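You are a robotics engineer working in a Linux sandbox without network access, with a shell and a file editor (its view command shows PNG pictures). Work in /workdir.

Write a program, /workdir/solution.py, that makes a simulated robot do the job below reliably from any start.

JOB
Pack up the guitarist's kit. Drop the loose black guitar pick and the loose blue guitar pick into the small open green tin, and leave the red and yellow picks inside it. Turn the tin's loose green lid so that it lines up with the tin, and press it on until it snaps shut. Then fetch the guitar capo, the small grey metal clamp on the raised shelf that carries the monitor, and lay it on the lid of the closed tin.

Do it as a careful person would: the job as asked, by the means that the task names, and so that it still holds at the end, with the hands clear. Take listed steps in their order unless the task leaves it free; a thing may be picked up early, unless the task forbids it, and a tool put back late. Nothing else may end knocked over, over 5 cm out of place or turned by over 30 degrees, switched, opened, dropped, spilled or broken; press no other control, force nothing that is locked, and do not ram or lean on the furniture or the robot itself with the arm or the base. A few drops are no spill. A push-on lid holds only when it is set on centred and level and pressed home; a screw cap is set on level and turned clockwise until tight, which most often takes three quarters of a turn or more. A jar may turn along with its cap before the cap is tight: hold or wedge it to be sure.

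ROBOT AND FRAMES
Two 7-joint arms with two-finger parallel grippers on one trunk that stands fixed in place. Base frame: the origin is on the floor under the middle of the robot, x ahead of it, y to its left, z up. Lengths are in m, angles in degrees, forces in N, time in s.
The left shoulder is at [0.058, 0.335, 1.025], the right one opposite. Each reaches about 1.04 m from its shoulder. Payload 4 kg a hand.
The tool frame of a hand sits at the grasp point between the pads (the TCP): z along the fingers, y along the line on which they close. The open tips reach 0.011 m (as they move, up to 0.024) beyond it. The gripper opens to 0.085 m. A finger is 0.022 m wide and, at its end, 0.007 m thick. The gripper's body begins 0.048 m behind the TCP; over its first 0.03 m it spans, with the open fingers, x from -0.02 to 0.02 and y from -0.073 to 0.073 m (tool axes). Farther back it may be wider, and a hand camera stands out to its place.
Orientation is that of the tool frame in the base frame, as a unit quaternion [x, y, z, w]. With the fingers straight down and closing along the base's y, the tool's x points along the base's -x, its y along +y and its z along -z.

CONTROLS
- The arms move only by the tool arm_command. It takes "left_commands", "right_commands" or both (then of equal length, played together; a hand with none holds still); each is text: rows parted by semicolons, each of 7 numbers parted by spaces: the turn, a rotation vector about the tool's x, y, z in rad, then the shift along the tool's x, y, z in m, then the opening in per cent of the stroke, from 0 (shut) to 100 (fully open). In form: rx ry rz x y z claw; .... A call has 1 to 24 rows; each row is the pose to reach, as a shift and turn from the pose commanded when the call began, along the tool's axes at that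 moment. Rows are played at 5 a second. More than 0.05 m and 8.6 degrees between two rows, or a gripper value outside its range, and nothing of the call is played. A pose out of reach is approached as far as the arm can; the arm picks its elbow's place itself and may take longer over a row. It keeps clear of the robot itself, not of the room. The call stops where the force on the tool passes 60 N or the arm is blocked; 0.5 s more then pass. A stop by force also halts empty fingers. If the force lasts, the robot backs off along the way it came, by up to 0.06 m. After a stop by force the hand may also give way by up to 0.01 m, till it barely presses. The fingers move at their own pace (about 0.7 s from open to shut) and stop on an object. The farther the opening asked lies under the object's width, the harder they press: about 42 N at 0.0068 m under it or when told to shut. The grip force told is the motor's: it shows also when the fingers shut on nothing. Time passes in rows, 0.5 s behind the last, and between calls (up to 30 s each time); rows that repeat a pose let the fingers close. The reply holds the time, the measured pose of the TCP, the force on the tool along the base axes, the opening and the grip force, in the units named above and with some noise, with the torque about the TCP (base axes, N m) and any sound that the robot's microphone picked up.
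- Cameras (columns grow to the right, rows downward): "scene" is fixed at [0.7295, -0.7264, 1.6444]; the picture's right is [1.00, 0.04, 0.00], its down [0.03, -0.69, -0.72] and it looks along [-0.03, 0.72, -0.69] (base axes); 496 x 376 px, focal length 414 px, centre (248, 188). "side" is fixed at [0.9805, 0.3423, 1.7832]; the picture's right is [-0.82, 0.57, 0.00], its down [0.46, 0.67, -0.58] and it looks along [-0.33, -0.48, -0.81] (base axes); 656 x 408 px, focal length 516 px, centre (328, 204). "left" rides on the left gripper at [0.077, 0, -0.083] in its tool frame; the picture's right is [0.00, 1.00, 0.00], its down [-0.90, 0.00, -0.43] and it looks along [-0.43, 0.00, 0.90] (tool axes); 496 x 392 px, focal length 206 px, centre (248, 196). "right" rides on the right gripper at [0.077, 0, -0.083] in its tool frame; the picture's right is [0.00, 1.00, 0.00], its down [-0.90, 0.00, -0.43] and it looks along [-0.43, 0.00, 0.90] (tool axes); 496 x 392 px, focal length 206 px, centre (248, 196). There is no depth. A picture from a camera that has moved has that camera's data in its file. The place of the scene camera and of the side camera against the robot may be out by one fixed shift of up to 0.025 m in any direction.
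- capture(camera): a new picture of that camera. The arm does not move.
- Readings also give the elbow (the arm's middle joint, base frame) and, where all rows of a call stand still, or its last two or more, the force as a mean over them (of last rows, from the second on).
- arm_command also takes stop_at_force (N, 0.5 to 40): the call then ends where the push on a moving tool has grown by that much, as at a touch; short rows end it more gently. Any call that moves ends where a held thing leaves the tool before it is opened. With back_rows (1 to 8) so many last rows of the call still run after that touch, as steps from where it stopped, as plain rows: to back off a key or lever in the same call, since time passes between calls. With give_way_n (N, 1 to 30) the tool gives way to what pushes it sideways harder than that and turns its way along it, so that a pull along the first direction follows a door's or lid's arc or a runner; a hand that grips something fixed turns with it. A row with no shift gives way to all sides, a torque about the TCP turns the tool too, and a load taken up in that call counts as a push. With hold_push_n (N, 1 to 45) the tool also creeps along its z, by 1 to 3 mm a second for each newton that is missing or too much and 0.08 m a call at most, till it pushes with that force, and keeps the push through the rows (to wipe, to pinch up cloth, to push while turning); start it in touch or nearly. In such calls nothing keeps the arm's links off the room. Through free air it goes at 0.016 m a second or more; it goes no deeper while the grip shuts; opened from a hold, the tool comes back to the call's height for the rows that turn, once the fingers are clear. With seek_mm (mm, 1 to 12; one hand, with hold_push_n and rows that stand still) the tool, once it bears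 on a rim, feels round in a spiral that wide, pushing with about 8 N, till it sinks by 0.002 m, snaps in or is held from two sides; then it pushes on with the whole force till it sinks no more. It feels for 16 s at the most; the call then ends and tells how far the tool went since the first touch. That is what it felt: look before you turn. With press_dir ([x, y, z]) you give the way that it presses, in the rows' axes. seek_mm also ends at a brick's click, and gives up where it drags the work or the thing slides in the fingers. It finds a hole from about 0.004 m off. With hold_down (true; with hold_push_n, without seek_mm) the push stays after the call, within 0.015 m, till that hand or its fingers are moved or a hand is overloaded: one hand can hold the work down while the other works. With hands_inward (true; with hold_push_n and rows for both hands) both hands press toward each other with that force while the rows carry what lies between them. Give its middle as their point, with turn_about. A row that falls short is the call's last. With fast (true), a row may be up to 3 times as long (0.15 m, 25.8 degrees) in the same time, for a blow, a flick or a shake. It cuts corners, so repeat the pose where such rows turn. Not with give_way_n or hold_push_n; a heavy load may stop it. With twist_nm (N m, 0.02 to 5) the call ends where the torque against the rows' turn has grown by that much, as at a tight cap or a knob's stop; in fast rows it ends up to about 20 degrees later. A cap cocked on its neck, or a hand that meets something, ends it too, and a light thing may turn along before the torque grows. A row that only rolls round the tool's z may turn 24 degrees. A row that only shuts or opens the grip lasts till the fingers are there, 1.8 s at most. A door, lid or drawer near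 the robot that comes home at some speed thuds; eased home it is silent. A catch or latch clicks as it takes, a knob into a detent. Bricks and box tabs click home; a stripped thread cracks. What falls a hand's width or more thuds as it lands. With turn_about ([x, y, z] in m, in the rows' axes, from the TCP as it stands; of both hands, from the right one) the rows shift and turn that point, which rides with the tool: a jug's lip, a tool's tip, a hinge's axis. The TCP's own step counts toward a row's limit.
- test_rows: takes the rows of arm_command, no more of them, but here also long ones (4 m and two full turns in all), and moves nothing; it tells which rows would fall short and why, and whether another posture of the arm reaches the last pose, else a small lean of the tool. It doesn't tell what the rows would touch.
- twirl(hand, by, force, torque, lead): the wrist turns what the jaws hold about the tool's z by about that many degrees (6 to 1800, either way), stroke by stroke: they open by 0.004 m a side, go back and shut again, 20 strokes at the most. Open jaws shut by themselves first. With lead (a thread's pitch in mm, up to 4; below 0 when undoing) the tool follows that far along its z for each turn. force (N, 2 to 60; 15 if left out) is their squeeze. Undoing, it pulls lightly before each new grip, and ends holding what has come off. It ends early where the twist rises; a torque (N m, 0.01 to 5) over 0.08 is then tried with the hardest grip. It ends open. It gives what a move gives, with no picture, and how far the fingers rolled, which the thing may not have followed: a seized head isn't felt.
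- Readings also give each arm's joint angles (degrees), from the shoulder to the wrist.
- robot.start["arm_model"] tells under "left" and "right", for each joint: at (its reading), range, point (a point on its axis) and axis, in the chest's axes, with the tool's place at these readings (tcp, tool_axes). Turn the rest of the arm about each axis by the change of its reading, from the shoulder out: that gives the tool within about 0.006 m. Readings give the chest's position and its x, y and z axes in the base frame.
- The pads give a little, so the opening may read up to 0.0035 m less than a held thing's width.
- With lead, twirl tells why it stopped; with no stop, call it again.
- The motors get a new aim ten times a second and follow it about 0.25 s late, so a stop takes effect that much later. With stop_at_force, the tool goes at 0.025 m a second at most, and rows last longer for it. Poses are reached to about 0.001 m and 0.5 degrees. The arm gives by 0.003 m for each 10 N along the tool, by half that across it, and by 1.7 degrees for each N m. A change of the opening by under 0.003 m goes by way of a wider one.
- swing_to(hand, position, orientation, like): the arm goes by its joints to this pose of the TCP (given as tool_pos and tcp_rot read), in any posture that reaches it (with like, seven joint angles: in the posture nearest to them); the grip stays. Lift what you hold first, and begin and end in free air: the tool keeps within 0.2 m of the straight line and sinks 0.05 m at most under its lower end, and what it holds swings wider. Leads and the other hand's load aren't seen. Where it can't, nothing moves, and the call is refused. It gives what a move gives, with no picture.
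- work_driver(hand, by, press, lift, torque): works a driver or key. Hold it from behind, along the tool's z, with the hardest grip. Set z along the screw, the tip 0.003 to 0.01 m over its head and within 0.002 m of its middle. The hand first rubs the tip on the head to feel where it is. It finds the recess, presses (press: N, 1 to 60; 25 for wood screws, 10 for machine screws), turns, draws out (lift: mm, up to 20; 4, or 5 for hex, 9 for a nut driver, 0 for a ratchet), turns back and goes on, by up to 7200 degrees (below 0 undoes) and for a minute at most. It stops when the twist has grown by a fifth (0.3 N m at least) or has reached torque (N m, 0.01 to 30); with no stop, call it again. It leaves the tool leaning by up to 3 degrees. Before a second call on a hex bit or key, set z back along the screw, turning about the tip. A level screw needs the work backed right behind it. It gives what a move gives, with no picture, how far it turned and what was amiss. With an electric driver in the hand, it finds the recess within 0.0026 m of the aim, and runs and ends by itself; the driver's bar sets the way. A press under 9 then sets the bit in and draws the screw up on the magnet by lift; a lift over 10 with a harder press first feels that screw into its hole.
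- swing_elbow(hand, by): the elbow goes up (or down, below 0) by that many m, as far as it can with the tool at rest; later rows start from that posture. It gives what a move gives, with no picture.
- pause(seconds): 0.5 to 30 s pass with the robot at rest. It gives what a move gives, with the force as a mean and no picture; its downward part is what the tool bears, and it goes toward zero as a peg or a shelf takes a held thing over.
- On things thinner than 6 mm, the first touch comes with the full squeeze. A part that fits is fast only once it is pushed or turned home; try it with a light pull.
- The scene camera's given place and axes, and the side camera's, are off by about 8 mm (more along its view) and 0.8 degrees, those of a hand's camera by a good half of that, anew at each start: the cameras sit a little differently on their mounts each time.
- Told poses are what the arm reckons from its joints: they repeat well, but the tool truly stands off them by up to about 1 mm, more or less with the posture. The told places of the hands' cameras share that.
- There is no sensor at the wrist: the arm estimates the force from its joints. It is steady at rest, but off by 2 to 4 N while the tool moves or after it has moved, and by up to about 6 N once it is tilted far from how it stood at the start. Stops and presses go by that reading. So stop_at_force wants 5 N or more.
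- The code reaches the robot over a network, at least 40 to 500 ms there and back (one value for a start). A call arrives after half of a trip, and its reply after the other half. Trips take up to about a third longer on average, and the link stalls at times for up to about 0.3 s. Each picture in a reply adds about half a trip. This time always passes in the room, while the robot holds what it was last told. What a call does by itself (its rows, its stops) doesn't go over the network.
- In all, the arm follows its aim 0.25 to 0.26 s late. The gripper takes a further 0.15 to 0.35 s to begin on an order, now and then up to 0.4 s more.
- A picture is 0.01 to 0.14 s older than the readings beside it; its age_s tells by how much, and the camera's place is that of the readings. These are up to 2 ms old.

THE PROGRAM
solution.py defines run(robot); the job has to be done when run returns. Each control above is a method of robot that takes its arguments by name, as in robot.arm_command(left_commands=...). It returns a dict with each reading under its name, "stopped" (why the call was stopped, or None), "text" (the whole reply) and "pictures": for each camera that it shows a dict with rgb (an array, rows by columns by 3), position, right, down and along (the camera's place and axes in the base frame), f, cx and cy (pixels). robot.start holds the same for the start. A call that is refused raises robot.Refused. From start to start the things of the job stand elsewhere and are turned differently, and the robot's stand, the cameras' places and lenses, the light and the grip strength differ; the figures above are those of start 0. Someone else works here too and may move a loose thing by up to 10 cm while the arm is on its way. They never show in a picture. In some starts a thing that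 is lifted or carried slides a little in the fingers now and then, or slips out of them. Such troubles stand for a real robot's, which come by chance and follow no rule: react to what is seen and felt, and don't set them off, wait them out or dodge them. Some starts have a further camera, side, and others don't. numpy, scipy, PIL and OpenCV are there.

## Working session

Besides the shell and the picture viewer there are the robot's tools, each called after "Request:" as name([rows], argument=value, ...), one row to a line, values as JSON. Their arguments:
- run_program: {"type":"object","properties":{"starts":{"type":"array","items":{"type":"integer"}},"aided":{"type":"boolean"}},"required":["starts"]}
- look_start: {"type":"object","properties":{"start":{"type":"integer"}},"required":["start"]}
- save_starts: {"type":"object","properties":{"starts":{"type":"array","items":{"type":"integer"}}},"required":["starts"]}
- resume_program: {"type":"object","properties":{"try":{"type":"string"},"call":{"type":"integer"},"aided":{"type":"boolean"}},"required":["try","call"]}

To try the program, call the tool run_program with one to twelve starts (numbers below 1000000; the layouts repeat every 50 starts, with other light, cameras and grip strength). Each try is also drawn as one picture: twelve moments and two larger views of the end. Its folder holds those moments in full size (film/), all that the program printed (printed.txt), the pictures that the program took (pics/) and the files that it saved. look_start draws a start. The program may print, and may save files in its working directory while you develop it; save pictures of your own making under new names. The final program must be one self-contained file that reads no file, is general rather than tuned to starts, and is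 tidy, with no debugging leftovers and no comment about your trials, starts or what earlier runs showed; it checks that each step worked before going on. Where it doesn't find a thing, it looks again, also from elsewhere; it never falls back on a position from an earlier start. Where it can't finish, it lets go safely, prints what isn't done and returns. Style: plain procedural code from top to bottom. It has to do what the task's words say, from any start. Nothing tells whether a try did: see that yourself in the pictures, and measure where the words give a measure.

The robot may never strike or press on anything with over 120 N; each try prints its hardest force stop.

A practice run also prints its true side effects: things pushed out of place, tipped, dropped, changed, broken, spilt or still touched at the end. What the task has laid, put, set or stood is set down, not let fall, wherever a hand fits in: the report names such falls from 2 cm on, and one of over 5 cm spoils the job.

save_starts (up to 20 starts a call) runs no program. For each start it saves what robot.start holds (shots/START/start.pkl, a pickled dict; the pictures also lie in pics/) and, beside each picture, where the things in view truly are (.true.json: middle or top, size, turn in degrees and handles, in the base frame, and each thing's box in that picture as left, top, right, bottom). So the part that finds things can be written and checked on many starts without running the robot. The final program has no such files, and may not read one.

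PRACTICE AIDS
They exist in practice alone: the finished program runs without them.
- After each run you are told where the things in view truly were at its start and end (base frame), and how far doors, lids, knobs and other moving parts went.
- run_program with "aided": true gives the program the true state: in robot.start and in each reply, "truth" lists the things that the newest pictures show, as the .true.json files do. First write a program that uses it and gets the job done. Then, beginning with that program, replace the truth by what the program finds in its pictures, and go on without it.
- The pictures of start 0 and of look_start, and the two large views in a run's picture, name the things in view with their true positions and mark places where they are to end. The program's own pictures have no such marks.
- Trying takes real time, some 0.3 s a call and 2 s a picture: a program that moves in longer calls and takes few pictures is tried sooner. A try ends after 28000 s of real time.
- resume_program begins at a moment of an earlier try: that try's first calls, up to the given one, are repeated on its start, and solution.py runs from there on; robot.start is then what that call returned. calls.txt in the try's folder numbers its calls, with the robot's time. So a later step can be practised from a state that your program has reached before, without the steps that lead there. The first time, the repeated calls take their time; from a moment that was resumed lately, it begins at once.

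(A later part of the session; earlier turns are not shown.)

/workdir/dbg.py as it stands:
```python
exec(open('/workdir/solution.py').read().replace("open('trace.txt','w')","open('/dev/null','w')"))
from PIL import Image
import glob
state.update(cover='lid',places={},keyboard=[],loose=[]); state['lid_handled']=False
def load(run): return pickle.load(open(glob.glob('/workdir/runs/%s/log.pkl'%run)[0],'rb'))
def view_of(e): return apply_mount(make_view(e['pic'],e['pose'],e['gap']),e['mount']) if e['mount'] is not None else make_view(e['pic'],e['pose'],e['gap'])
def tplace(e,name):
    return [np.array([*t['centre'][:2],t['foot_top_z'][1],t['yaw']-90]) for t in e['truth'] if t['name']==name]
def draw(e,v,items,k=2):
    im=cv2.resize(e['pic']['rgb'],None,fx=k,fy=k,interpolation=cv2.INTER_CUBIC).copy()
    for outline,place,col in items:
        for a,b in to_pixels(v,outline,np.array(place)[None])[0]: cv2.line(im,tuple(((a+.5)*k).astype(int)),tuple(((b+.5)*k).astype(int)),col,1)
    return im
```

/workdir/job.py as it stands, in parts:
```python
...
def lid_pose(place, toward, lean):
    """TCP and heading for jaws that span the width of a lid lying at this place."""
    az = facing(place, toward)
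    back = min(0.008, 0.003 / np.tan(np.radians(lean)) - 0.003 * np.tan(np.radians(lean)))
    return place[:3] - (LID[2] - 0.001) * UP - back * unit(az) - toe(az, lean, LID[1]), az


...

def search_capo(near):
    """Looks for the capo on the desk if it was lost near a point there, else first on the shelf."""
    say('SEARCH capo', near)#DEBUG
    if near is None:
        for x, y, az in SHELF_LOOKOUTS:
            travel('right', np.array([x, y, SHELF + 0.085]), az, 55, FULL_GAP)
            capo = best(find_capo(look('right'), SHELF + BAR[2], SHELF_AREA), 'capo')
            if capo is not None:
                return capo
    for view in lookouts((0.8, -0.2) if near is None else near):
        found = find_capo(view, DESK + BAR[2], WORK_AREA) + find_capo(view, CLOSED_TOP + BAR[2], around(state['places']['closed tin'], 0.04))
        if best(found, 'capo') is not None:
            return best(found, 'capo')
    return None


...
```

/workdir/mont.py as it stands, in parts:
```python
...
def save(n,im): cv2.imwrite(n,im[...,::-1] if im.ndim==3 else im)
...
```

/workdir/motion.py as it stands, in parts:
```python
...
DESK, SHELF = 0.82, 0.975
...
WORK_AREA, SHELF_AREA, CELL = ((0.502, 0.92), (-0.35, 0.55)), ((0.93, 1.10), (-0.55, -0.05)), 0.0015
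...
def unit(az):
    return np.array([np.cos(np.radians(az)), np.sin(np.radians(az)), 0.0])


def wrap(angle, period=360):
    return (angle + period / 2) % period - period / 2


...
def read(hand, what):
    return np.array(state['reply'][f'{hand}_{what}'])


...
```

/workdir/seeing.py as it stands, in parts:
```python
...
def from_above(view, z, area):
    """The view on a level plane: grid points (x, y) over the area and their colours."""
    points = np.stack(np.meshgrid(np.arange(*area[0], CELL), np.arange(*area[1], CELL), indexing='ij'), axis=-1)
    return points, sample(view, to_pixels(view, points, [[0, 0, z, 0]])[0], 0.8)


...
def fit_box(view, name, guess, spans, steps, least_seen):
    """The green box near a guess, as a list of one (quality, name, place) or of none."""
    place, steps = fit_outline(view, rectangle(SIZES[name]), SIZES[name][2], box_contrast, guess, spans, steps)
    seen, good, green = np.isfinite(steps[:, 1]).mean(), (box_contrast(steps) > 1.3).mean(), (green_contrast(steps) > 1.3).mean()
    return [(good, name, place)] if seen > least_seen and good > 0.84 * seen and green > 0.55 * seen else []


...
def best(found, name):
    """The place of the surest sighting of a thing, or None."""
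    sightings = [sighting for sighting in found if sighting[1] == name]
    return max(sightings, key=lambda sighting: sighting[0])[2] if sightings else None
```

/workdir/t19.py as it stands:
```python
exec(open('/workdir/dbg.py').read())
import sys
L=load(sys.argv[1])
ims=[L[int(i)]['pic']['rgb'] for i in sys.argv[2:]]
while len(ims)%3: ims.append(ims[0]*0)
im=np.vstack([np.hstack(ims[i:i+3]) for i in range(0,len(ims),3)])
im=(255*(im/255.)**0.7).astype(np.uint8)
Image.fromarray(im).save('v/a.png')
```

View /workdir/v/a.png

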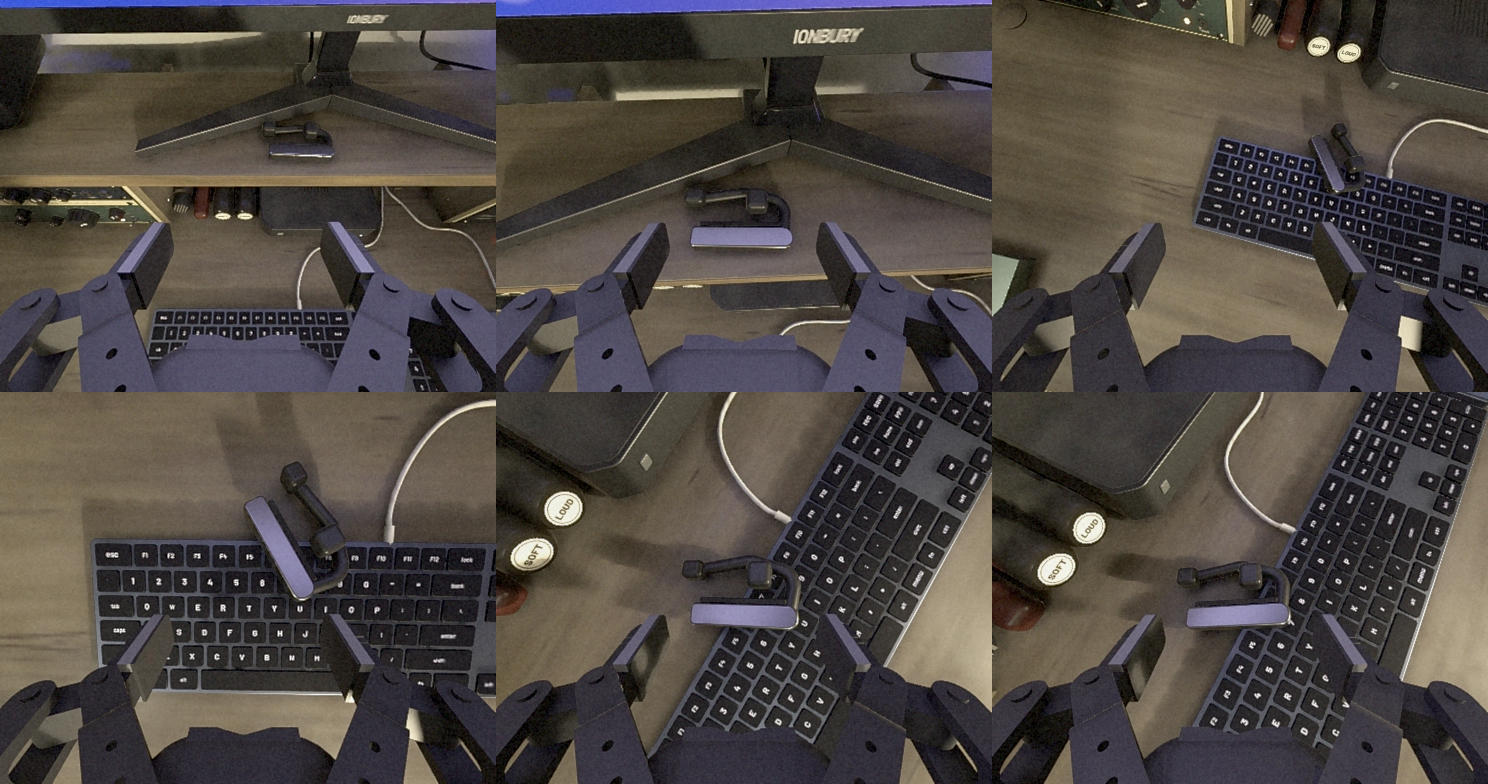

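```bash
cd /workdir && N=$(grep -n "^LID" runs/024_start80/trace.txt | head -1 | cut -d: -f1); M=$(grep -n "SEARCH capo None" runs/024_start80/trace.txt | head -1 | cut -d: -f1); sed -n "$N,${M}p" runs/024_start80/trace.txt | sed 's/np.float64//g; s/{.stop_at_force.: \([0-9]*\)}/s\1/; s/; the commanded pose is now the measured one//; s/err \[[^]]*\]//' | cut -c1-170
```

```text
LID ('left', (0.0), (-72.96875), 12)
  r t=160 [0.6087 0.0318 0.9   ] 34 35  F [-0.6, 0.0, 0.8] g 0.0695 0.0   
  r t=164 [ 0.4  -0.46  1.1 ] 0 15  F [1.3, -0.1, 0.9] g 0.0695 0.0   
  l t=168 [0.6128 0.0348 0.89  ] -73 12  F [1.8, 0.8, -0.6] g 0.0851 0.1   
  l t=170 [0.6128 0.0348 0.8719] -73 12  F [1.8, 1.5, 1.6] g 0.0851 0.1   
LOOK 15 left inspect
   saw tin [  0.6116   0.0324   0.84   -73.75  ] off [-0.4 -0.6] z 0.0 turn -0.8 tilt 0
  l t=172 [0.6128 0.0348 0.89  ] -73 12  F [0.9, 0.6, -1.1] g 0.0851 0.0   
  l t=175 [0.6301 0.2008 0.89  ] 0 12  F [1.1, -0.2, -0.9] g 0.0851 0.1   
  l t=176 [0.6301 0.2008 0.8749] 0 12  F [1.3, -0.1, 0.3] g 0.0851 0.0   
LOOK 16 left inspect
   saw lid [ 0.6308  0.1999  0.828  -0.3125] off [ 0.8 -0.1] z 1.0 turn -0.3 tilt 0
  l t=179 [0.6312 0.201  0.8549] -0 12  F [2.2, -0.3, -0.5] g 0.0783 0.1   s8
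  l t=181 [0.6312 0.201  0.8399] -0 12  F [0.7, 0.7, -1.9] g 0.0783 0.1   s5
  l t=183 [0.6312 0.201  0.8399] -0 12  F [1.3, 0.8, -0.2] g 0.0661 22.6   
  l t=185 [0.6312 0.201  0.8739] -0 12  F [3.4, 0.9, -0.9] g 0.0661 22.9   
  l t=188 [0.5834 0.1292 0.8739] -74 12  F [1.8, 1.3, -1.4] g 0.0661 23.3   
LOOK 17 left bring_lid
   saw lid [  0.581    0.1299   0.8586 -73.5   ] off [-1.   0.9] z -2.4 turn 0.5 tilt 0
   saw tin [  0.6109   0.0332   0.84   -73.2812] off [-1.1  0.2] z 0.0 turn -0.3 tilt 0
  l t=191 [0.6077 0.035  0.8733] -74 12  F [1.1, 0.2, -0.8] g 0.0661 22.7   
  l t=195 [0.6195 0.0286 0.8598] -74 12  F [1.9, 2.6, 3.6] g 0.0661 23.5   s9
  l t=196 [0.6195 0.0286 0.8553] -74 12  F [0.9, 1.7, 2.9] g 0.0661 23.3 TOUCH  s5
  l t=198 [0.6176 0.0282 0.8592] -74 12  F [0.2, 1.5, 1.2] g 0.0783 0.0   
  l t=199 [0.6176 0.0282 0.8892] -74 12  F [-0.3, -0.2, 0.0] g 0.0783 0.0   
  l t=201 [0.6176 0.0282 0.8892] -74 12  F [-0.6, 0.0, 0.6] g 0.0 18.8   
  l t=202 [0.6169 0.0244 0.8798] -74 12  F [1.8, 1.3, 2.0] g 0.0 18.7   s8
  l t=204 [0.6169 0.0244 0.8658] -74 12  F [2.2, 0.0, 3.1] g 0.0 13.4 TOUCH  s5
  l t=207 [0.6174 0.0243 0.8703] -74 12  F [-1.5, 2.3, 25.1] g 0.0 12.6   {'hold_push_n': 25}
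  l t=209 [0.6189 0.0233 0.8685] -74 12  F [-2.4, 2.4, 37.5] g 0.0 13.2   {'hold_push_n': 38}
  l t=211 [0.6208 0.0214 0.9181] -74 13  F [2.4, 0.7, 1.0] g 0.0 19.0   
ASTRAY
SNAP False
SEARCH lid
  l t=212 [0.618  0.0235 0.9   ] -74 12  F [1.7, -0.2, -0.3] g 0.0 18.7   
  l t=215 [0.4  0.46 1.1 ] 0 15  F [2.7, -0.6, 0.1] g 0.0 18.6   
  r t=219 [ 0.47  -0.03   0.955] 0 25  F [0.4, -1.2, 0.7] g 0.0847 0.1   
LOOK 18 right lookouts
   saw lid [  0.6131   0.0271   0.8493 -75.3125] off [-2.9 -0.9] z 1.3 turn -2.3 tilt 4
LID ('left', (-75.3125), (-73.75), 12)
  r t=225 [ 0.4  -0.46  1.1 ] 0 15  F [0.3, 0.2, 2.1] g 0.0847 0.1   
  l t=229 [0.6129 0.0278 0.8962] -75 12  F [2.2, -0.7, 1.7] g 0.0851 0.0   
LOOK 19 left inspect
   saw lid [  0.6154   0.0281   0.8462 -73.5938] off [-0.6  0.1] z -1.8 turn -0.6 tilt 4
  l t=233 [0.6149 0.0286 0.8731] -74 12  F [2.6, 0.1, -0.4] g 0.0779 0.0   s8
  l t=235 [0.6149 0.0286 0.8581] -74 12  F [2.7, 2.3, -0.1] g 0.0779 0.0   s5
  l t=236 [0.6149 0.0286 0.8581] -74 12  F [2.8, 2.7, 0.1] g 0.0661 22.8   
  l t=238 [0.6149 0.0286 0.8739] -74 12  F [2.9, 0.4, -0.5] g 0.0661 22.3   
  l t=240 [0.62   0.13   0.8739] -74 12  F [2.1, 0.6, 0.6] g 0.0661 22.6   
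  l t=243 [0.62 0.13 0.82] -74 12  F [0.2, 0.3, 1.5] g 0.0661 22.3 TOUCH  s5
  l t=245 [0.6199 0.1298 0.844 ] -74 12  F [0.0, 0.7, 1.2] g 0.0825 0.0   
  l t=246 [0.6199 0.1298 0.89  ] -74 12  F [0.5, -0.6, -1.4] g 0.0825 0.0   
SEARCH lid
  l t=248 [0.52  0.12  0.955] -30 20  F [1.8, 0.1, -0.8] g 0.0851 0.1   
LOOK 20 left lookouts
   saw tin [  0.6138   0.031    0.84   -74.6875] off [-0.2 -1. ] z 0.0 turn -0.7 tilt 0
   saw lid [  0.621    0.1292   0.828  -73.9062] off [1.  0.2] z 1.0 turn 0.1 tilt 0
LID ('left', (-73.90625), (-74.6875), 12)
  l t=251 [0.6135 0.0317 0.89  ] -75 12  F [1.4, 0.4, -0.1] g 0.0851 0.0   
  l t=253 [0.6135 0.0317 0.8719] -75 12  F [0.5, 0.6, -1.2] g 0.0851 0.0   
LOOK 21 left inspect
   saw lid [  0.6127   0.036    0.8292 -73.75  ] off [ -7.3 -93. ] z 2.2 turn 0.2 tilt 0
SEARCH tin
  l t=256 [0.6135 0.0317 0.9   ] -75 12  F [0.6, -0.6, 1.3] g 0.0851 0.0   
  l t=260 [0.4  0.46 1.1 ] 0 15  F [2.4, 0.6, 1.5] g 0.0851 0.1   
  r t=264 [ 0.47  -0.03   0.955] 0 25  F [-0.7, -1.9, 0.3] g 0.0847 0.0   
LOOK 22 right lookouts
   saw tin [  0.6149   0.0325   0.84   -73.125 ] off [0.9 0.5] z 0.0 turn 0.9 tilt 0
   saw lid [  0.6219   0.1305   0.8272 -73.125 ] off [1.9 1.5] z 0.2 turn 0.9 tilt 0
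LID ('left', (-73.125), (-73.125), 12)
  r t=270 [ 0.4  -0.46  1.1 ] 0 15  F [-1.2, 0.6, 0.9] g 0.0847 0.1   
  l t=274 [0.6147 0.0332 0.89  ] -73 12  F [2.9, -1.5, 0.2] g 0.0851 0.0   
  l t=276 [0.6147 0.0332 0.8719] -73 12  F [0.6, 0.1, 2.1] g 0.0851 0.0   
LOOK 23 left inspect
   saw tin [  0.6132   0.0328   0.84   -73.125 ] off [-0.8  0.8] z 0.0 turn 0.9 tilt 0
  l t=280 [0.6147 0.0332 0.89  ] -73 12  F [-0.5, -1.3, 0.6] g 0.0851 0.1   
  l t=282 [0.6217 0.1312 0.89  ] -73 12  F [2.3, 1.1, 1.1] g 0.0851 0.2   
  l t=284 [0.6217 0.1312 0.8741] -73 12  F [0.8, -1.1, -1.1] g 0.0851 0.1   
LOOK 24 left inspect
   saw tin [  0.6127   0.0318   0.84   -73.5938] off [-1.3 -0.2] z 0.0 turn 0.4 tilt 0
   saw lid [  0.62     0.1289   0.828  -73.75  ] off [ 0.  -0.1] z 1.0 turn 0.2 tilt 0
  l t=287 [0.6197 0.1296 0.8549] -74 12  F [1.9, 0.5, -0.4] g 0.0783 0.2   s8
  l t=289 [0.6197 0.1296 0.8399] -74 12  F [1.7, 1.4, 0.0] g 0.0783 0.0   s5
  l t=291 [0.6197 0.1296 0.8399] -74 12  F [2.0, 1.4, 0.2] g 0.0661 22.4   
  l t=292 [0.6197 0.1296 0.8739] -74 12  F [2.7, 0.8, -1.9] g 0.0661 22.2   
  l t=294 [0.5839 0.1292 0.8739] -73 12  F [2.8, 1.1, 0.4] g 0.0661 22.7   
LOOK 25 left bring_lid
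   saw lid [  0.584    0.1283   0.8579 -73.25  ] off [-1.   0.3] z -2.1 turn -0.2 tilt 0
   saw tin [  0.6128   0.0315   0.84   -73.2812] off [-1.2 -0.5] z 0.0 turn 0.7 tilt 0
  l t=297 [0.6069 0.037  0.874 ] -73 12  F [2.3, -0.9, -0.1] g 0.0661 22.6   
  l t=300 [0.6188 0.0307 0.8605] -73 12  F [0.4, 1.1, 5.1] g 0.0661 22.0   s9
  l t=302 [0.6188 0.0307 0.856 ] -73 12  F [1.1, 0.6, 2.1] g 0.0661 21.6 TOUCH  s5
  l t=303 [0.619  0.0309 0.8641] -73 12  F [1.5, 0.5, 0.4] g 0.0779 0.1   
  l t=304 [0.619  0.0309 0.8941] -73 12  F [1.9, 0.0, 0.2] g 0.0779 0.0   
  l t=307 [0.619  0.0309 0.8941] -73 12  F [1.7, -0.2, 0.6] g 0.0 18.4   
  l t=308 [0.6189 0.0254 0.8798] -73 12  F [2.7, 0.3, 1.2] g 0.0 18.6   s8
  l t=310 [0.6189 0.0254 0.8658] -73 12  F [2.9, 0.9, 2.5] g 0.0 19.0 TOUCH  s5
  l t=312 [0.6188 0.0254 0.8707] -73 12  F [-1.5, 4.1, 24.9] g 0.0 13.5   {'hold_push_n': 25}
  l t=315 [0.6212 0.0241 0.8686] -73 12  F [-3.8, 5.4, 37.5] g 0.0 12.4   {'hold_push_n': 38}
  l t=316 [0.6231 0.0237 0.9183] -73 13  F [3.7, 1.0, -0.3] g 0.0 18.2   
ASTRAY
SNAP False
SEARCH lid
  l t=317 [0.6201 0.0249 0.9   ] -73 12  F [2.9, 0.0, 0.8] g 0.0 18.8   
  l t=321 [0.4  0.46 1.1 ] 0 15  F [0.6, 0.9, 0.5] g 0.0 19.3   
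  r t=325 [ 0.47  -0.03   0.955] 0 25  F [-0.8, -0.6, 0.8] g 0.0847 0.0   
LOOK 26 right lookouts
   saw lid [  0.6172   0.0299   0.8447 -73.5938] off [-1.8 -1.1] z -3.3 turn 0.4 tilt 6
LID ('left', (-73.59375), (-73.125), 12)
  r t=331 [ 0.4  -0.46  1.1 ] 0 15  F [-0.8, 0.1, 0.8] g 0.0847 0.0   
  l t=335 [0.617  0.0306 0.8916] -74 12  F [0.7, 0.7, -0.4] g 0.0847 0.0   
LOOK 27 left inspect
   saw lid [  0.6179   0.0303   0.8432 -74.0625] off [-1.1 -0.7] z -4.8 turn -0.1 tilt 6
  l t=339 [0.6179 0.0314 0.8701] -74 12  F [-0.3, 1.4, 0.6] g 0.0779 0.1   s8
  l t=341 [0.6179 0.0314 0.8551] -74 12  F [1.0, 0.5, 0.4] g 0.0779 0.0   s5
  l t=343 [0.6179 0.0314 0.8551] -74 12  F [1.4, 0.4, 1.8] g 0.0665 23.2   
  l t=344 [0.6179 0.0314 0.8739] -74 12  F [2.3, -0.1, -1.1] g 0.0665 22.8   
  l t=346 [0.71   0.07   0.8739] -74 12  F [2.5, 0.2, 0.8] g 0.0665 22.9   
  l t=350 [0.71 0.07 0.82] -74 12  F [1.9, 0.6, 0.7] g 0.0665 22.8 TOUCH  s5
  l t=351 [0.7096 0.0698 0.8404] -74 12  F [3.2, 0.8, -0.1] g 0.0825 0.0   
  l t=352 [0.7096 0.0698 0.89  ] -74 12  F [-1.3, 0.3, 0.6] g 0.0825 0.2   
SEARCH lid
  l t=355 [0.68  0.12  0.955] -15 35  F [1.5, -1.9, -2.3] g 0.0851 0.0   
LOOK 28 left lookouts
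   saw lid [  0.7102   0.069    0.828  -74.0625] off [ 0.2 -0. ] z 1.0 turn -0.1 tilt 0
LID ('left', (-74.0625), (-73.125), 12)
  l t=359 [0.6173 0.0312 0.89  ] -73 12  F [1.9, -0.6, 0.6] g 0.0851 0.1   
  l t=360 [0.6173 0.0312 0.8719] -73 12  F [2.6, 0.3, 0.1] g 0.0851 0.1   
LOOK 29 left inspect
   saw tin [  0.6171   0.0308   0.84   -75.    ] off [ 0.1 -0.2] z 0.0 turn -1.0 tilt 0
  l t=363 [0.6173 0.0312 0.89  ] -73 12  F [0.7, 0.0, -0.6] g 0.0851 0.0   
  l t=366 [0.71   0.0697 0.89  ] -74 12  F [2.9, 1.3, 0.4] g 0.0851 0.1   
  l t=367 [0.71   0.0697 0.8749] -74 12  F [2.1, 1.3, -0.4] g 0.0851 0.0   
LOOK 30 left inspect
   saw lid [  0.7099   0.0682   0.828  -74.0625] off [-0.1 -0.8] z 1.0 turn -0.1 tilt 0
  l t=371 [0.7093 0.0685 0.8549] -74 12  F [1.4, -0.2, -2.1] g 0.0783 0.0   s8
  l t=373 [0.7093 0.0685 0.8399] -74 12  F [1.5, -1.5, 0.1] g 0.0783 0.1   s5
  l t=375 [0.7093 0.0685 0.8399] -74 12  F [1.4, -1.4, 0.7] g 0.0661 22.9   
  l t=377 [0.7093 0.0685 0.8739] -74 12  F [1.9, -0.1, 0.6] g 0.0661 22.9   
  l t=379 [0.591  0.1281 0.8739] -75 12  F [2.2, 0.1, 1.6] g 0.0661 22.8   
LOOK 31 left bring_lid
   saw lid [  0.5906   0.1277   0.8605 -74.5   ] off [-1.4  0.7] z -1.5 turn -0.5 tilt 0
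   saw tin [  0.6165   0.0306   0.84   -74.0625] off [-0.5 -0.4] z 0.0 turn -0.1 tilt 0
  l t=383 [0.6115 0.0348 0.8714] -75 12  F [0.6, 0.8, -0.9] g 0.0661 22.8   
  l t=386 [0.6231 0.0281 0.8579] -76 12  F [0.5, 0.1, 0.5] g 0.0661 23.1   s9
  l t=387 [0.6231 0.0281 0.8534] -76 12  F [1.3, 0.7, 3.7] g 0.0661 22.6   s5
  l t=389 [0.6231 0.0281 0.8534] -76 12  F [-0.2, 0.6, 0.2] g 0.0783 0.1  ['heard: snap'] 
  l t=390 [0.6231 0.0281 0.8834] -76 12  F [0.5, 0.6, -1.2] g 0.0783 0.0   
SNAP True
  l t=392 [0.6212 0.0291 0.8839] -75 12  F [1.8, 0.8, -1.5] g 0.0851 0.1   
LOOK 32 left inspect
   saw closed tin [  0.6233   0.028    0.842  -75.    ] off [-0.7  1. ] z -1.0 turn 0.0 tilt 0
SEARCH capo None
```

```bash
cd /workdir && cat > t20.py <<'E'
exec(open('/workdir/dbg.py').read())
rows=[]
for f in sorted(glob.glob('runs/02[0-9]*/log.pkl')):
    L=pickle.load(open(f,'rb'))
    for i,e in enumerate(L):
        if e['tag']!='bring_lid' or not e['truth']: continue
        t=[t for t in e['truth'] if t['name']=='tin lid']
        if not t: continue
        t=t[0]; v=view_of(e); pos,ax=e['pose']
        az=np.degrees(np.arctan2(ax[0,1],-ax[1,1])); lean=np.degrees(np.arctan2(ax[:,2]@unit(az),-ax[2,2]))
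        guess=np.array([*(pos-lid_pose(np.array([0,0,0,az]),az,lean)[0]),az])
        free=best(fit_box(v,'lid',guess,(0.014,0.014,0.008,4),(0.002,0.002,0.002,2),0.5),'lid')
        fix=best(fit_box(v,'lid',guess,(0.014,0.014,0,4),(0.002,0.002,1,2),0.5),'lid')
        T=np.array([*t['centre'][:2],t['centre'][2]+0.004])
        def d(p):
            if p is None: return np.full(4,np.nan)
            r=(p[:3]-T)*1000; return np.array([r@unit(az),r@unit(az+90),r[2],wrap(p[3]-t['yaw']+90,180)])
        rows.append(np.concatenate([d(guess),d(free),d(fix)]))
        print(f[5:17],i,'lean %.0f tilt'%lean,t['tilt'],d(guess).round(1),d(free).round(1),d(fix).round(1))
r=np.array(rows); print(np.nanmean(r,0).round(1)); print(np.nanstd(r,0).round(1))
E
python3 t20.py; N=$(grep -n "^LID" runs/024_start74/trace.txt | head -1 | cut -d: -f1);  sed -n "$N,$((N+26))p" runs/024_start74/trace.txt | sed 's/np.float64//g; s/{.stop_at_force.: \([0-9]*\)}/s\1/; s/; the commanded pose is now the measured one//; s/err \[[^]]*\]//' | cut -c1-170
```

```text
020_start50/ 13 lean 12 tilt 0 [1.1 0.1 1.5 0.5] [ 0.8  0.  -2.   0.3] [2.3 0.1 1.5 0.4]
020_start50/ 14 lean 12 tilt 0 [ 0.7 -0.4  1.5  0.5] [ 1.3 -0.5 -1.4  0.4] [ 2.3 -0.4  1.5  0.5]
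020_start56/ 15 lean 12 tilt 0 [ 2.2 -0.2 -0.3  0.5] [-0.2 -0.2 -1.7  0.3] [ 0.5 -0.1 -0.3  0.3]
020_start57/ 15 lean 12 tilt 0 [ 0.1  0.4  1.1 -0.7] [-0.2  0.6 -0.6 -0.5] [ 1.1  0.4  1.1 -0.3]
020_start58/ 14 lean 12 tilt 0 [ 0.6  0.7  0.4 -0.6] [ 0.   0.4 -0.8 -0.4] [ 0.4  0.3  0.4 -0.1]
020_start59/ 13 lean 12 tilt 0 [-0.   0.5  0.5  0.3] [ 0.9  0.4 -0.8  0. ] [1.5 0.5 0.5 0.2]
020_start60/ 14 lean 12 tilt 0 [ 1.3 -0.3  1.1 -0.7] [-0.3 -0.4 -0.4 -0.1] [ 0.8 -0.4  1.1 -0.4]
020_start88/ 17 lean 42 tilt 0 [-1.3  0.1  0.  -0.3] [-1.8 -1.1 -0.1 -0.5] [-1.8 -1.2  0.  -0.4]
021_start54/ 21 lean 37 tilt 0 [ 0.3 -0.1  0.  -0.5] [ 1.3  0.5  0.4 -0.6] [ 1.2  0.6  0.  -0.7]
021_start60/ 19 lean 12 tilt 0 [ 0.8  0.2  0.9 -0.4] [-0.5  0.4 -0.6 -0.1] [ 0.3  0.5  0.9 -0.2]
021_start61/ 16 lean 12 tilt 1 [ 0.9 -0.9  0.6  0.1] [ 0.8 -1.9 -0.5  0.4] [ 1.4 -1.8  0.6  0.4]
021_start62/ 24 lean 22 tilt 0 [0.2 1.1 1.4 0.6] [1.5 1.  0.5 0.5] [1.7 0.9 1.4 0.5]
021_start63/ 16 lean 32 tilt 0 [-0.2 -0.3  0.5  0.5] [-0.4 -0.3 -0.2 -0.2] [-0.2 -0.2  0.5 -0.2]
021_start64/ 14 lean 12 tilt 0 [0.7 0.1 0.3 0.3] [ 0.5  0.8 -1.7  0.4] [1.4 0.7 0.3 0.4]
021_start65/ 15 lean 12 tilt 0 [-0.2  0.3  0.2  0.3] [-0.6 -0.6 -0.9  0.1] [ 0.1 -0.6  0.2  0.3]
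021_start66/ 14 lean 12 tilt 0 [ 0.3 -0.1  0.1 -0.4] [-0.8 -0.4 -0.9 -0.1] [-0.3 -0.2  0.1 -0.1]
021_start67/ 14 lean 27 tilt 2 [ 0.7  0.6  5.8 -0.6] [ 2.  -0.1  0.4 -0. ] [nan nan nan nan]
021_start68/ 15 lean 12 tilt 0 [-0.1 -0.1 -0.8  0.2] [-0.3  0.4 -1.9  0.1] [ 0.5  0.3 -0.8  0.1]
023_start60/ 23 lean 12 tilt 0 [ 0.8 -0.3  1.1 -0.2] [-0.5 -0.4 -1.  -0.2] [ 1.  -0.3  1.1 -0.3]
024_start104 16 lean 42 tilt 0 [ 0.7  0.6 -0.1 -0.1] [-0.9  0.5  0.5  0.5] [-1.1  0.3 -0.1  0.9]
024_start69/ 14 lean 12 tilt 0 [-0.1 -0.2  0.2 -0.7] [-0.3 -0.7 -0.6 -0.6] [-0.  -0.7  0.2 -0.7]
024_start70/ 18 lean 17 tilt 1 [ 1.4 -0.  -0.8  0.7] [-0.1 -0.4 -1.   0.5] [-0.1 -0.4 -0.8  0.6]
024_start72/ 14 lean 27 tilt 0 [-0.6  0.  -0.9  0.7] [-0.2  0.1 -1.2  0.2] [-0.1  0.1 -0.9  0.3]
024_start73/ 24 lean 17 tilt 0 [0.8 0.3 0.  0.2] [-0.2 -0.4 -0.1  0. ] [-0.  -0.3  0.   0. ]
024_start74/ 17 lean 17 tilt 1 [-0.1 -1.3 -0.5 -0.1] [-0.3 -1.8  0.1 -0.1] [-0.5 -1.8 -0.5 -0.1]
024_start74/ 21 lean 32 tilt 0 [-1.9  0.4  1.   0.1] [-1.3  0.8 -0.3 -0.5] [-0.9  1.1  1.  -0.7]
024_start75/ 16 lean 12 tilt 0 [-0.4  0.1  1.3  0.4] [-0.2  0.3 -0.5  0.2] [0.9 0.3 1.3 0.3]
024_start76/ 16 lean 12 tilt 0 [ 0.5 -0.4  1.2 -0.1] [-0.2 -0.6 -1.2  0. ] [ 0.8 -0.6  1.2 -0.1]
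024_start78/ 17 lean 12 tilt 0 [ 0.6 -0.8  1.5  0.3] [ 0.2 -0.4 -1.3  0.3] [ 0.7 -0.5  1.5  0.7]
024_start79/ 16 lean 12 tilt 0 [-0.6  0.2 -0.1  0.3] [-1.   0.4 -1.1  0.8] [-0.8  0.4 -0.1  0.7]
024_start80/ 17 lean 12 tilt 0 [ 0.8 -0.3 -0.5  0.2] [-1.2 -0.7 -2.5  0.5] [-0.1 -0.6 -0.5  0.5]
024_start80/ 25 lean 12 tilt 0 [-0.2 -0.4  2.7 -0.1] [-0.6 -0.9 -2.2 -0.3] [nan nan nan nan]
024_start80/ 31 lean 12 tilt 0 [-0.5 -0.7  0.4 -0.6] [-1.1 -1.2 -1.7 -0.4] [-0.1 -1.2  0.4 -0.5]
024_start81/ 16 lean 12 tilt 0 [ 1.1  0.3  0.8 -0. ] [ 1.5  0.5 -1.4 -0.3] [ 2.4  0.2  0.8 -0.5]
[ 0.3 -0.   0.6  0.  -0.1 -0.2 -0.8  0.   0.5 -0.1  0.4  0.1]
[0.8 0.5 1.2 0.4 0.9 0.7 0.8 0.4 1.  0.7 0.7 0.4]
LID ('right', (0.15625), (83.125), 17)
  l t=161 [ 0.6981 -0.0264  0.9   ] -29 17  F [-0.7, 0.6, -2.6] g 0.0697 0.0   
  l t=165 [0.4  0.46 1.1 ] 0 15  F [0.6, -0.1, -0.7] g 0.0697 0.1   
  r t=170 [ 0.6956 -0.0276  0.89  ] 83 17  F [-1.0, -0.2, 0.0] g 0.0853 0.0   
  r t=172 [ 0.6956 -0.0276  0.8725] 83 17  F [0.4, 0.3, -0.2] g 0.0853 0.1   
LOOK 15 right inspect
   saw tin [ 0.699  -0.026   0.84   82.1875] off [ 2. -1.] z 0.0 turn 0.2 tilt 0
  r t=174 [ 0.6956 -0.0276  0.89  ] 83 17  F [-0.8, -1.4, -0.4] g 0.0853 0.1   
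  r t=177 [0.6274 0.1486 0.89  ] 0 17  F [-0.7, 0.3, 0.6] g 0.0853 0.0   
  r t=178 [0.6274 0.1486 0.8755] 0 17  F [-0.3, -0.3, -0.1] g 0.0853 0.0   
LOOK 16 right inspect
   saw lid [ 0.6315  0.1501  0.828  -0.3125] off [1.5 0.1] z 1.0 turn -0.3 tilt 0
  r t=181 [0.6287 0.15   0.8555] -0 17  F [-0.4, 0.9, 0.5] g 0.0785 0.0   s8
  r t=183 [0.6287 0.15   0.8405] -0 17  F [0.6, 0.6, 0.4] g 0.0785 0.1   s5
  r t=185 [0.6287 0.15   0.8405] -0 17  F [-0.1, 0.6, 0.9] g 0.066 22.7   
  r t=187 [0.6287 0.15   0.8745] -0 17  F [0.5, 1.1, -1.0] g 0.066 23.1   
  r t=190 [ 0.6871 -0.1126  0.8745] 82 17  F [-0.6, -0.9, -0.9] g 0.066 22.5   
LOOK 17 right bring_lid
   saw lid [ 0.6877 -0.1106  0.8621 81.8125] off [ 1.7 -0.6] z 0.1 turn -0.2 tilt 1
   saw tin [ 0.6979 -0.035   0.84   82.1875] off [  0.9 -10. ] z 0.0 turn 0.2 tilt 0
  r t=193 [ 0.65   -0.14    0.8745] 82 17  F [-1.0, -0.8, -1.1] g 0.066 23.1   
  r t=197 [ 0.65 -0.14  0.82] 82 17  F [0.3, 0.2, -0.3] g 0.066 22.6 TOUCH  s5
  r t=199 [ 0.6493 -0.1396  0.8402] 82 17  F [-0.1, 0.4, -0.4] g 0.0823 0.0   
  r t=200 [ 0.6493 -0.1396  0.89  ] 82 17  F [0.0, -0.3, -0.9] g 0.0823 0.0   
SEARCH lid
  r t=203 [ 0.52  -0.18   0.955] 25 30  F [-0.5, -0.7, 0.3] g 0.0853 0.0   
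LOOK 18 right lookouts
```

```bash
cd /workdir && ls e*.py; cat e10.py; sed -n "$(grep -n '^LID' runs/024_start74/trace.txt | head -1 | cut -d: -f1),\$p" runs/024_start74/trace.txt | grep -A3 "LOOK 18\|LOOK 19\|LOOK 21" | grep "saw\|LOOK" | cut -c1-150; python3 t19.py 024_start74 15 17 21
```

```text
e1.py
e10.py
e11.py
e2.py
e3.py
e4.py
e5.py
e6.py
e7.py
e8.py
e9.py
ev.py

def truth(hand):
    t=state['robot'].capture(camera=hand)['truth']
    out={}
    for x in t:
        if x['name'] in('pick tin','tin lid'): out[x['name']]=(np.array([*x['centre'][:2],x['foot_top_z'][1],x['yaw']-90]),x['tilt'])
    return out
def hook(hand, lid, goal):
    arm=state[hand]
    ahead,left=unit(arm['az']),unit(arm['az']+90)
    corner=-LID[0]/2*ahead-LID[1]/2*left-LID[2]*UP
    poses=[]
    for shift,up,tilt in ((-4,4,1),(-4,0,1),(-4,-3.5,1),(-4,-3.5,1),(-1.5,-3.5,1),(1,-3.5,1),(3,-3.5,1),(3.2,-3.5,.8),(3.4,-3.5,.6),(3.6,-3.5,.4),(3.8,-3.5,.2),(4,-3.5,0),(4,-3.5,0)):
        turn=Rotation.from_rotvec(tilt*(0.085*ahead-0.065*left)).as_matrix()
        at=at_height(goal[:3]+corner,DESK+TIN[2])+(shift*(ahead+left)+up*UP)/1000
        poses.append((at+turn@(arm['pos']-lid[:3]-corner),turn@arm['axes']))
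    return play(hand,poses,stop_at_force=9)
def run(robot):
    state.update(robot=robot,reply=robot.start,snapped=False)
    hand='left' if read('left','finger_force')>5 else 'right'
    state[hand]={'gap':0.055}; adopt(hand,*tool_pose(hand)); lean=round(state[hand]['lean']/5-0.4)*5+2
    move(hand,lean=lean,hold=1)
    top=state[hand]['pos'][2]
    tr=truth(hand); tin=tr['pick tin'][0]
    for du,dv,dt in ((0,0,0),(2,0,0),(-2,0,0),(0,2,0),(0,-2,0),(2,2,0),(-2,-2,0),(0,0,2),(0,0,-2),(1.5,-1.5,1.5),(-1.5,1.5,-1.5),(0,0,3.5),(0,0,-3.5),(3,3,0),(-3,-3,0)):
        tr=truth(hand); tin=tr['pick tin'][0] if 'pick tin' in tr else tin; lid=tr['tin lid'][0]
        az=state[hand]['az']
        goal=tin+[*(du*unit(az)+dv*unit(az+90))/1000,dt]
        move(hand,state[hand]['pos']+at_height(goal-lid,0),az+wrap(goal[3]-lid[3],180),lean,hold=1)
        tr=truth(hand); lid=tr['tin lid'][0]; z0=read(hand,'tool_pos')[2]-lid[2]
        st=hook(hand,lid,goal)
        z1=read(hand,'tool_pos')[2]-z0; f1=read(hand,'force')[2]
        feel_down(hand,at_height(state[hand]['pos'],z0+CLOSED_TOP-0.003))
        t2=truth(hand)
        if 'pick tin' in t2: moved=(t2['pick tin'][0]-tin)*[1000,1000,1000,1]
        else: moved=None; tin=t2['tin lid'][0]
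        print((du,dv,dt),'stop',bool(st),'z %.4f F %.1f -> %.4f'%(z1,f1,read(hand,'tool_pos')[2]-z0),'lid',t2['tin lid'],'tin moved',moved,state['snapped'])
        if state['snapped']: return
        move(hand,at_height(state[hand]['pos'],top),lean=lean,step=0.004,hold=1)
LOOK 18 right lookouts
   saw tin [ 0.6998 -0.0244  0.84   82.5   ] off [2.8 0.6] z 0.0 turn 0.5 tilt 0
   saw lid [ 0.6513 -0.1378  0.828  81.875 ] off [ 2.3 -0.8] z 1.0 turn -0.1 tilt 0
LOOK 19 left inspect
   saw tin [ 0.6978 -0.0232  0.84   82.9688] off [0.8 1.8] z 0.0 turn 1.0 tilt 0
   saw lid [ 0.6498 -0.136   0.828  82.5   ] off [0.8 1. ] z 1.0 turn 0.5 tilt 0
LOOK 21 left bring_lid
   saw lid [  0.71     0.0741   0.8618 -97.5312] off [1.  1.1] z -0.2 turn -0.5 tilt 0
   saw tin [ 0.6978 -0.0231  0.84   82.8125] off [0.8 1.9] z 0.0 turn 0.8 tilt 0
```

View /workdir/v/a.png

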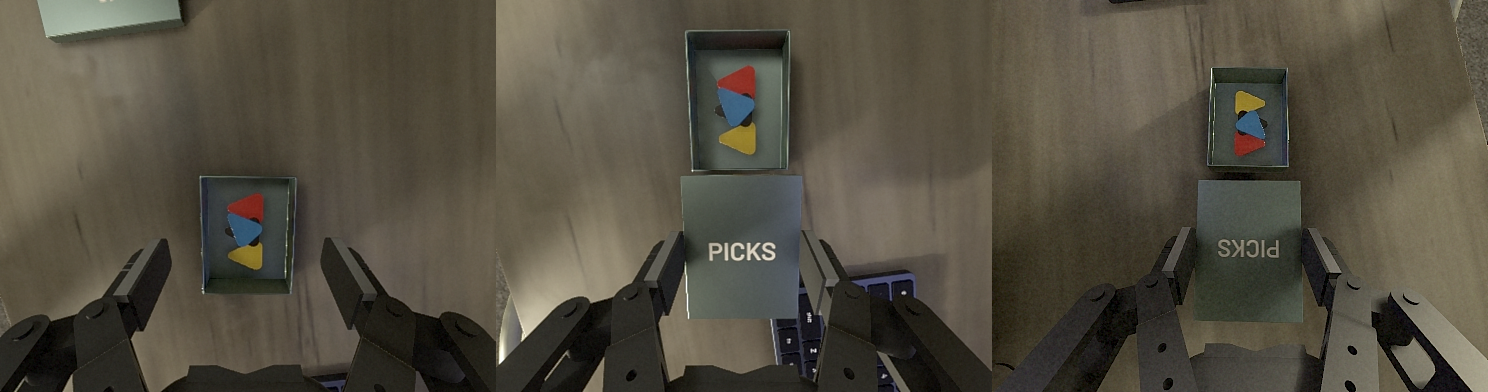

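```bash
cd /workdir && grep -B6 "PINCH blue" runs/024_start73/trace.txt | grep "saw blue\|PINCH\|TOUCH\|^  [lr].* g 0.0[12]" | sed 's/{.stop_at_force.: \([0-9]*\)}/s\1/' | awk '/saw blue/{a=$0; sub(/.*off/,"off",a); n=0} /TOUCH/{t=$0; sub(/.*err/,"",t); sub(/F.*/,"",t)} / g 0.0[12]/{g=$0; sub(/.* g /,"",g); G[n++]=g} /PINCH/{print $0, a, t, G[n-2], G[n-1]}' | cut -c1-170; python3 - <<'E'
import pickle,glob
L=pickle.load(open('/workdir/runs/024_start69/log.pkl','rb'))
for t in L[16]['truth']:
    if 'key' not in t['name']: print({k:t[k] for k in t if k in('name','centre','size','foot_top_z','yaw')})
E
```

```text
PINCH blue ('right', 2, -90, 17) False off [0.8 0.6] z 0.2 turn -0.9 tilt 0  [0.1 0.7 8.8]  0.0224 0.1    0.0196 0.3   
PINCH blue ('right', 0, -90, 49) False off [0.5 0.8] z 0.2 turn -0.6 tilt 0  [-0.4 -0.1  8.9]  0.0237 0.0 stopped in row 3 (right hand): the held thing left the tool; the
PINCH blue ('left', 0, 90, 49) False off [-1.   0.8] z 0.2 turn 0.2 tilt 0  [-0.6 -1.7  9.2]  0.0248 1.4    0.0244 0.1   
PINCH blue ('left', 1, 90, 23) False off [0.2 0.3] z 0.2 turn 0.2 tilt 0  [-0.7 -0.5  9.4]  0.02 1.3    0.0192 0.0   
PINCH blue ('left', 0, 90, 42) False off [-0.2  0.8] z 0.2 turn 0.6 tilt 0  [0.4 0.8 9.4]  0.0244 2.1    0.0231 0.1   
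PINCH blue ('right', 1, 90, 17) False off [-0.6  0. ] z 0.2 turn -0.9 tilt 0  [-0.5 -0.2  9. ]  0.02 1.8    0.0196 0.0   
PINCH blue ('right', 2, -90, 17) False off [0.1 0.6] z 0.2 turn -0.9 tilt 0  [-0.   0.5  8.9]  0.0204 2.2    0.0192 0.1   
PINCH blue ('right', 1, 90, 17) False off [-0.3 -0.1] z 0.2 turn 0.0 tilt 0  [-0.2 -0.3  8.9]  0.0175 1.7    0.022 0.0 stopped in row 3 (right hand): the held thing left 
PINCH blue ('left', 1, 90, 23) False off [0.3 0.1] z 0.2 turn 0.2 tilt 0  [-0.3 -0.2  9.5]  0.02 2.1    0.0192 0.0   
PINCH blue ('left', 0, 90, 49) False off [-1.   0.7] z 0.2 turn -0.1 tilt 0  [ 0.4 -0.2  9. ]  0.0248 0.6    0.0244 0.0   
PINCH blue ('right', 0, -90, 42) True off [0.  0.5] z 0.2 turn -0.9 tilt 0  [ 1.4 -0.3  9.1]  0.0252 5.3    0.0252 5.2   
{'name': 'guitar pick', 'centre': [0.583, 0.042, 0.825], 'size': [0.022, 0.026, 0.001], 'yaw': 34.0, 'foot_top_z': [0.824, 0.827]}
{'name': 'pick tin', 'centre': [0.583, 0.041, 0.83], 'size': [0.062, 0.082, 0.02], 'yaw': 3.0, 'foot_top_z': [0.82, 0.84]}
{'name': 'guitar pick', 'centre': [0.583, 0.04, 0.826], 'size': [0.022, 0.026, 0.001], 'yaw': -27.0, 'foot_top_z': [0.825, 0.828]}
{'name': 'guitar capo', 'centre': [0.988, -0.358, 0.987], 'size': [0.087, 0.055, 0.023], 'yaw': -93.0, 'foot_top_z': [0.975, 1.0]}
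{'name': 'tin lid', 'centre': [0.583, 0.041, 0.838], 'size': [0.066, 0.086, 0.008], 'yaw': -177.0, 'foot_top_z': [0.834, 0.842]}
```

View /workdir/start0/pics/000_scene.png

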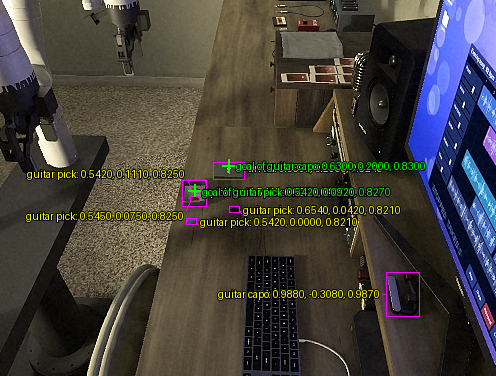

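```bash
cd /workdir && cat > t21.py <<'E'
exec(open('/workdir/dbg.py').read())
def ray(v,px):
    d=v['tool'][1]@(v['axes']@np.array([*(np.array(px)-v['centre'])/v['f'],1])); return v['tool'][0]+v['tool'][1]@v['eye'],d
L=load('024_start69'); L2=load('024_start104')
ims=[]
for e in (L[16],[x for x in L2 if x['tag']=='search_capo'][0]):
    v=view_of(e); v['hidden']=0; v['smooth']={}
    pts,col=from_above(v,SHELF,((0.88,1.20),(-0.55,0.25)))
    im=np.clip((np.nan_to_num(col[...,0])-2.3)*110,0,255).astype(np.uint8)[::-1,::-1]
    im=cv2.cvtColor(cv2.resize(im,None,fx=2.4,fy=2.4),cv2.COLOR_GRAY2RGB)
    for x in np.arange(0.9,1.2,0.05):
        r=int((1.2-x)/CELL*2.4); cv2.line(im,(0,r),(25,r),(255,255,0)); cv2.putText(im,'%.2f'%x,(28,r+4),0,0.4,(255,255,0))
    for y in np.arange(-0.5,0.25,0.05):
        c=int((0.25-y)/CELL*2.4); cv2.line(im,(c,im.shape[0]-20),(c,im.shape[0]),(255,255,0)); cv2.putText(im,'%.2f'%y,(c-15,im.shape[0]-24),0,0.4,(255,255,0))
    ims.append(im)
Image.fromarray(np.vstack(ims)).save('v/a.png')
va,vb=view_of(L[16]),view_of(L[17])
def tri(pa,pb):
    (o1,d1),(o2,d2)=ray(va,pa),ray(vb,pb); t=np.linalg.lstsq(np.column_stack([d1,-d2]),o2-o1,rcond=None)[0]; return (o1+t[0]*d1+o2+t[1]*d2)/2
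print('logo',tri((367,19),(827-496,37)),'root',tri((331,92),(790-496,141)))
E
python3 t21.py
```

```text
logo [ 1.0117 -0.3937  1.0937] root [ 1.0326 -0.3972  1.0177]
```

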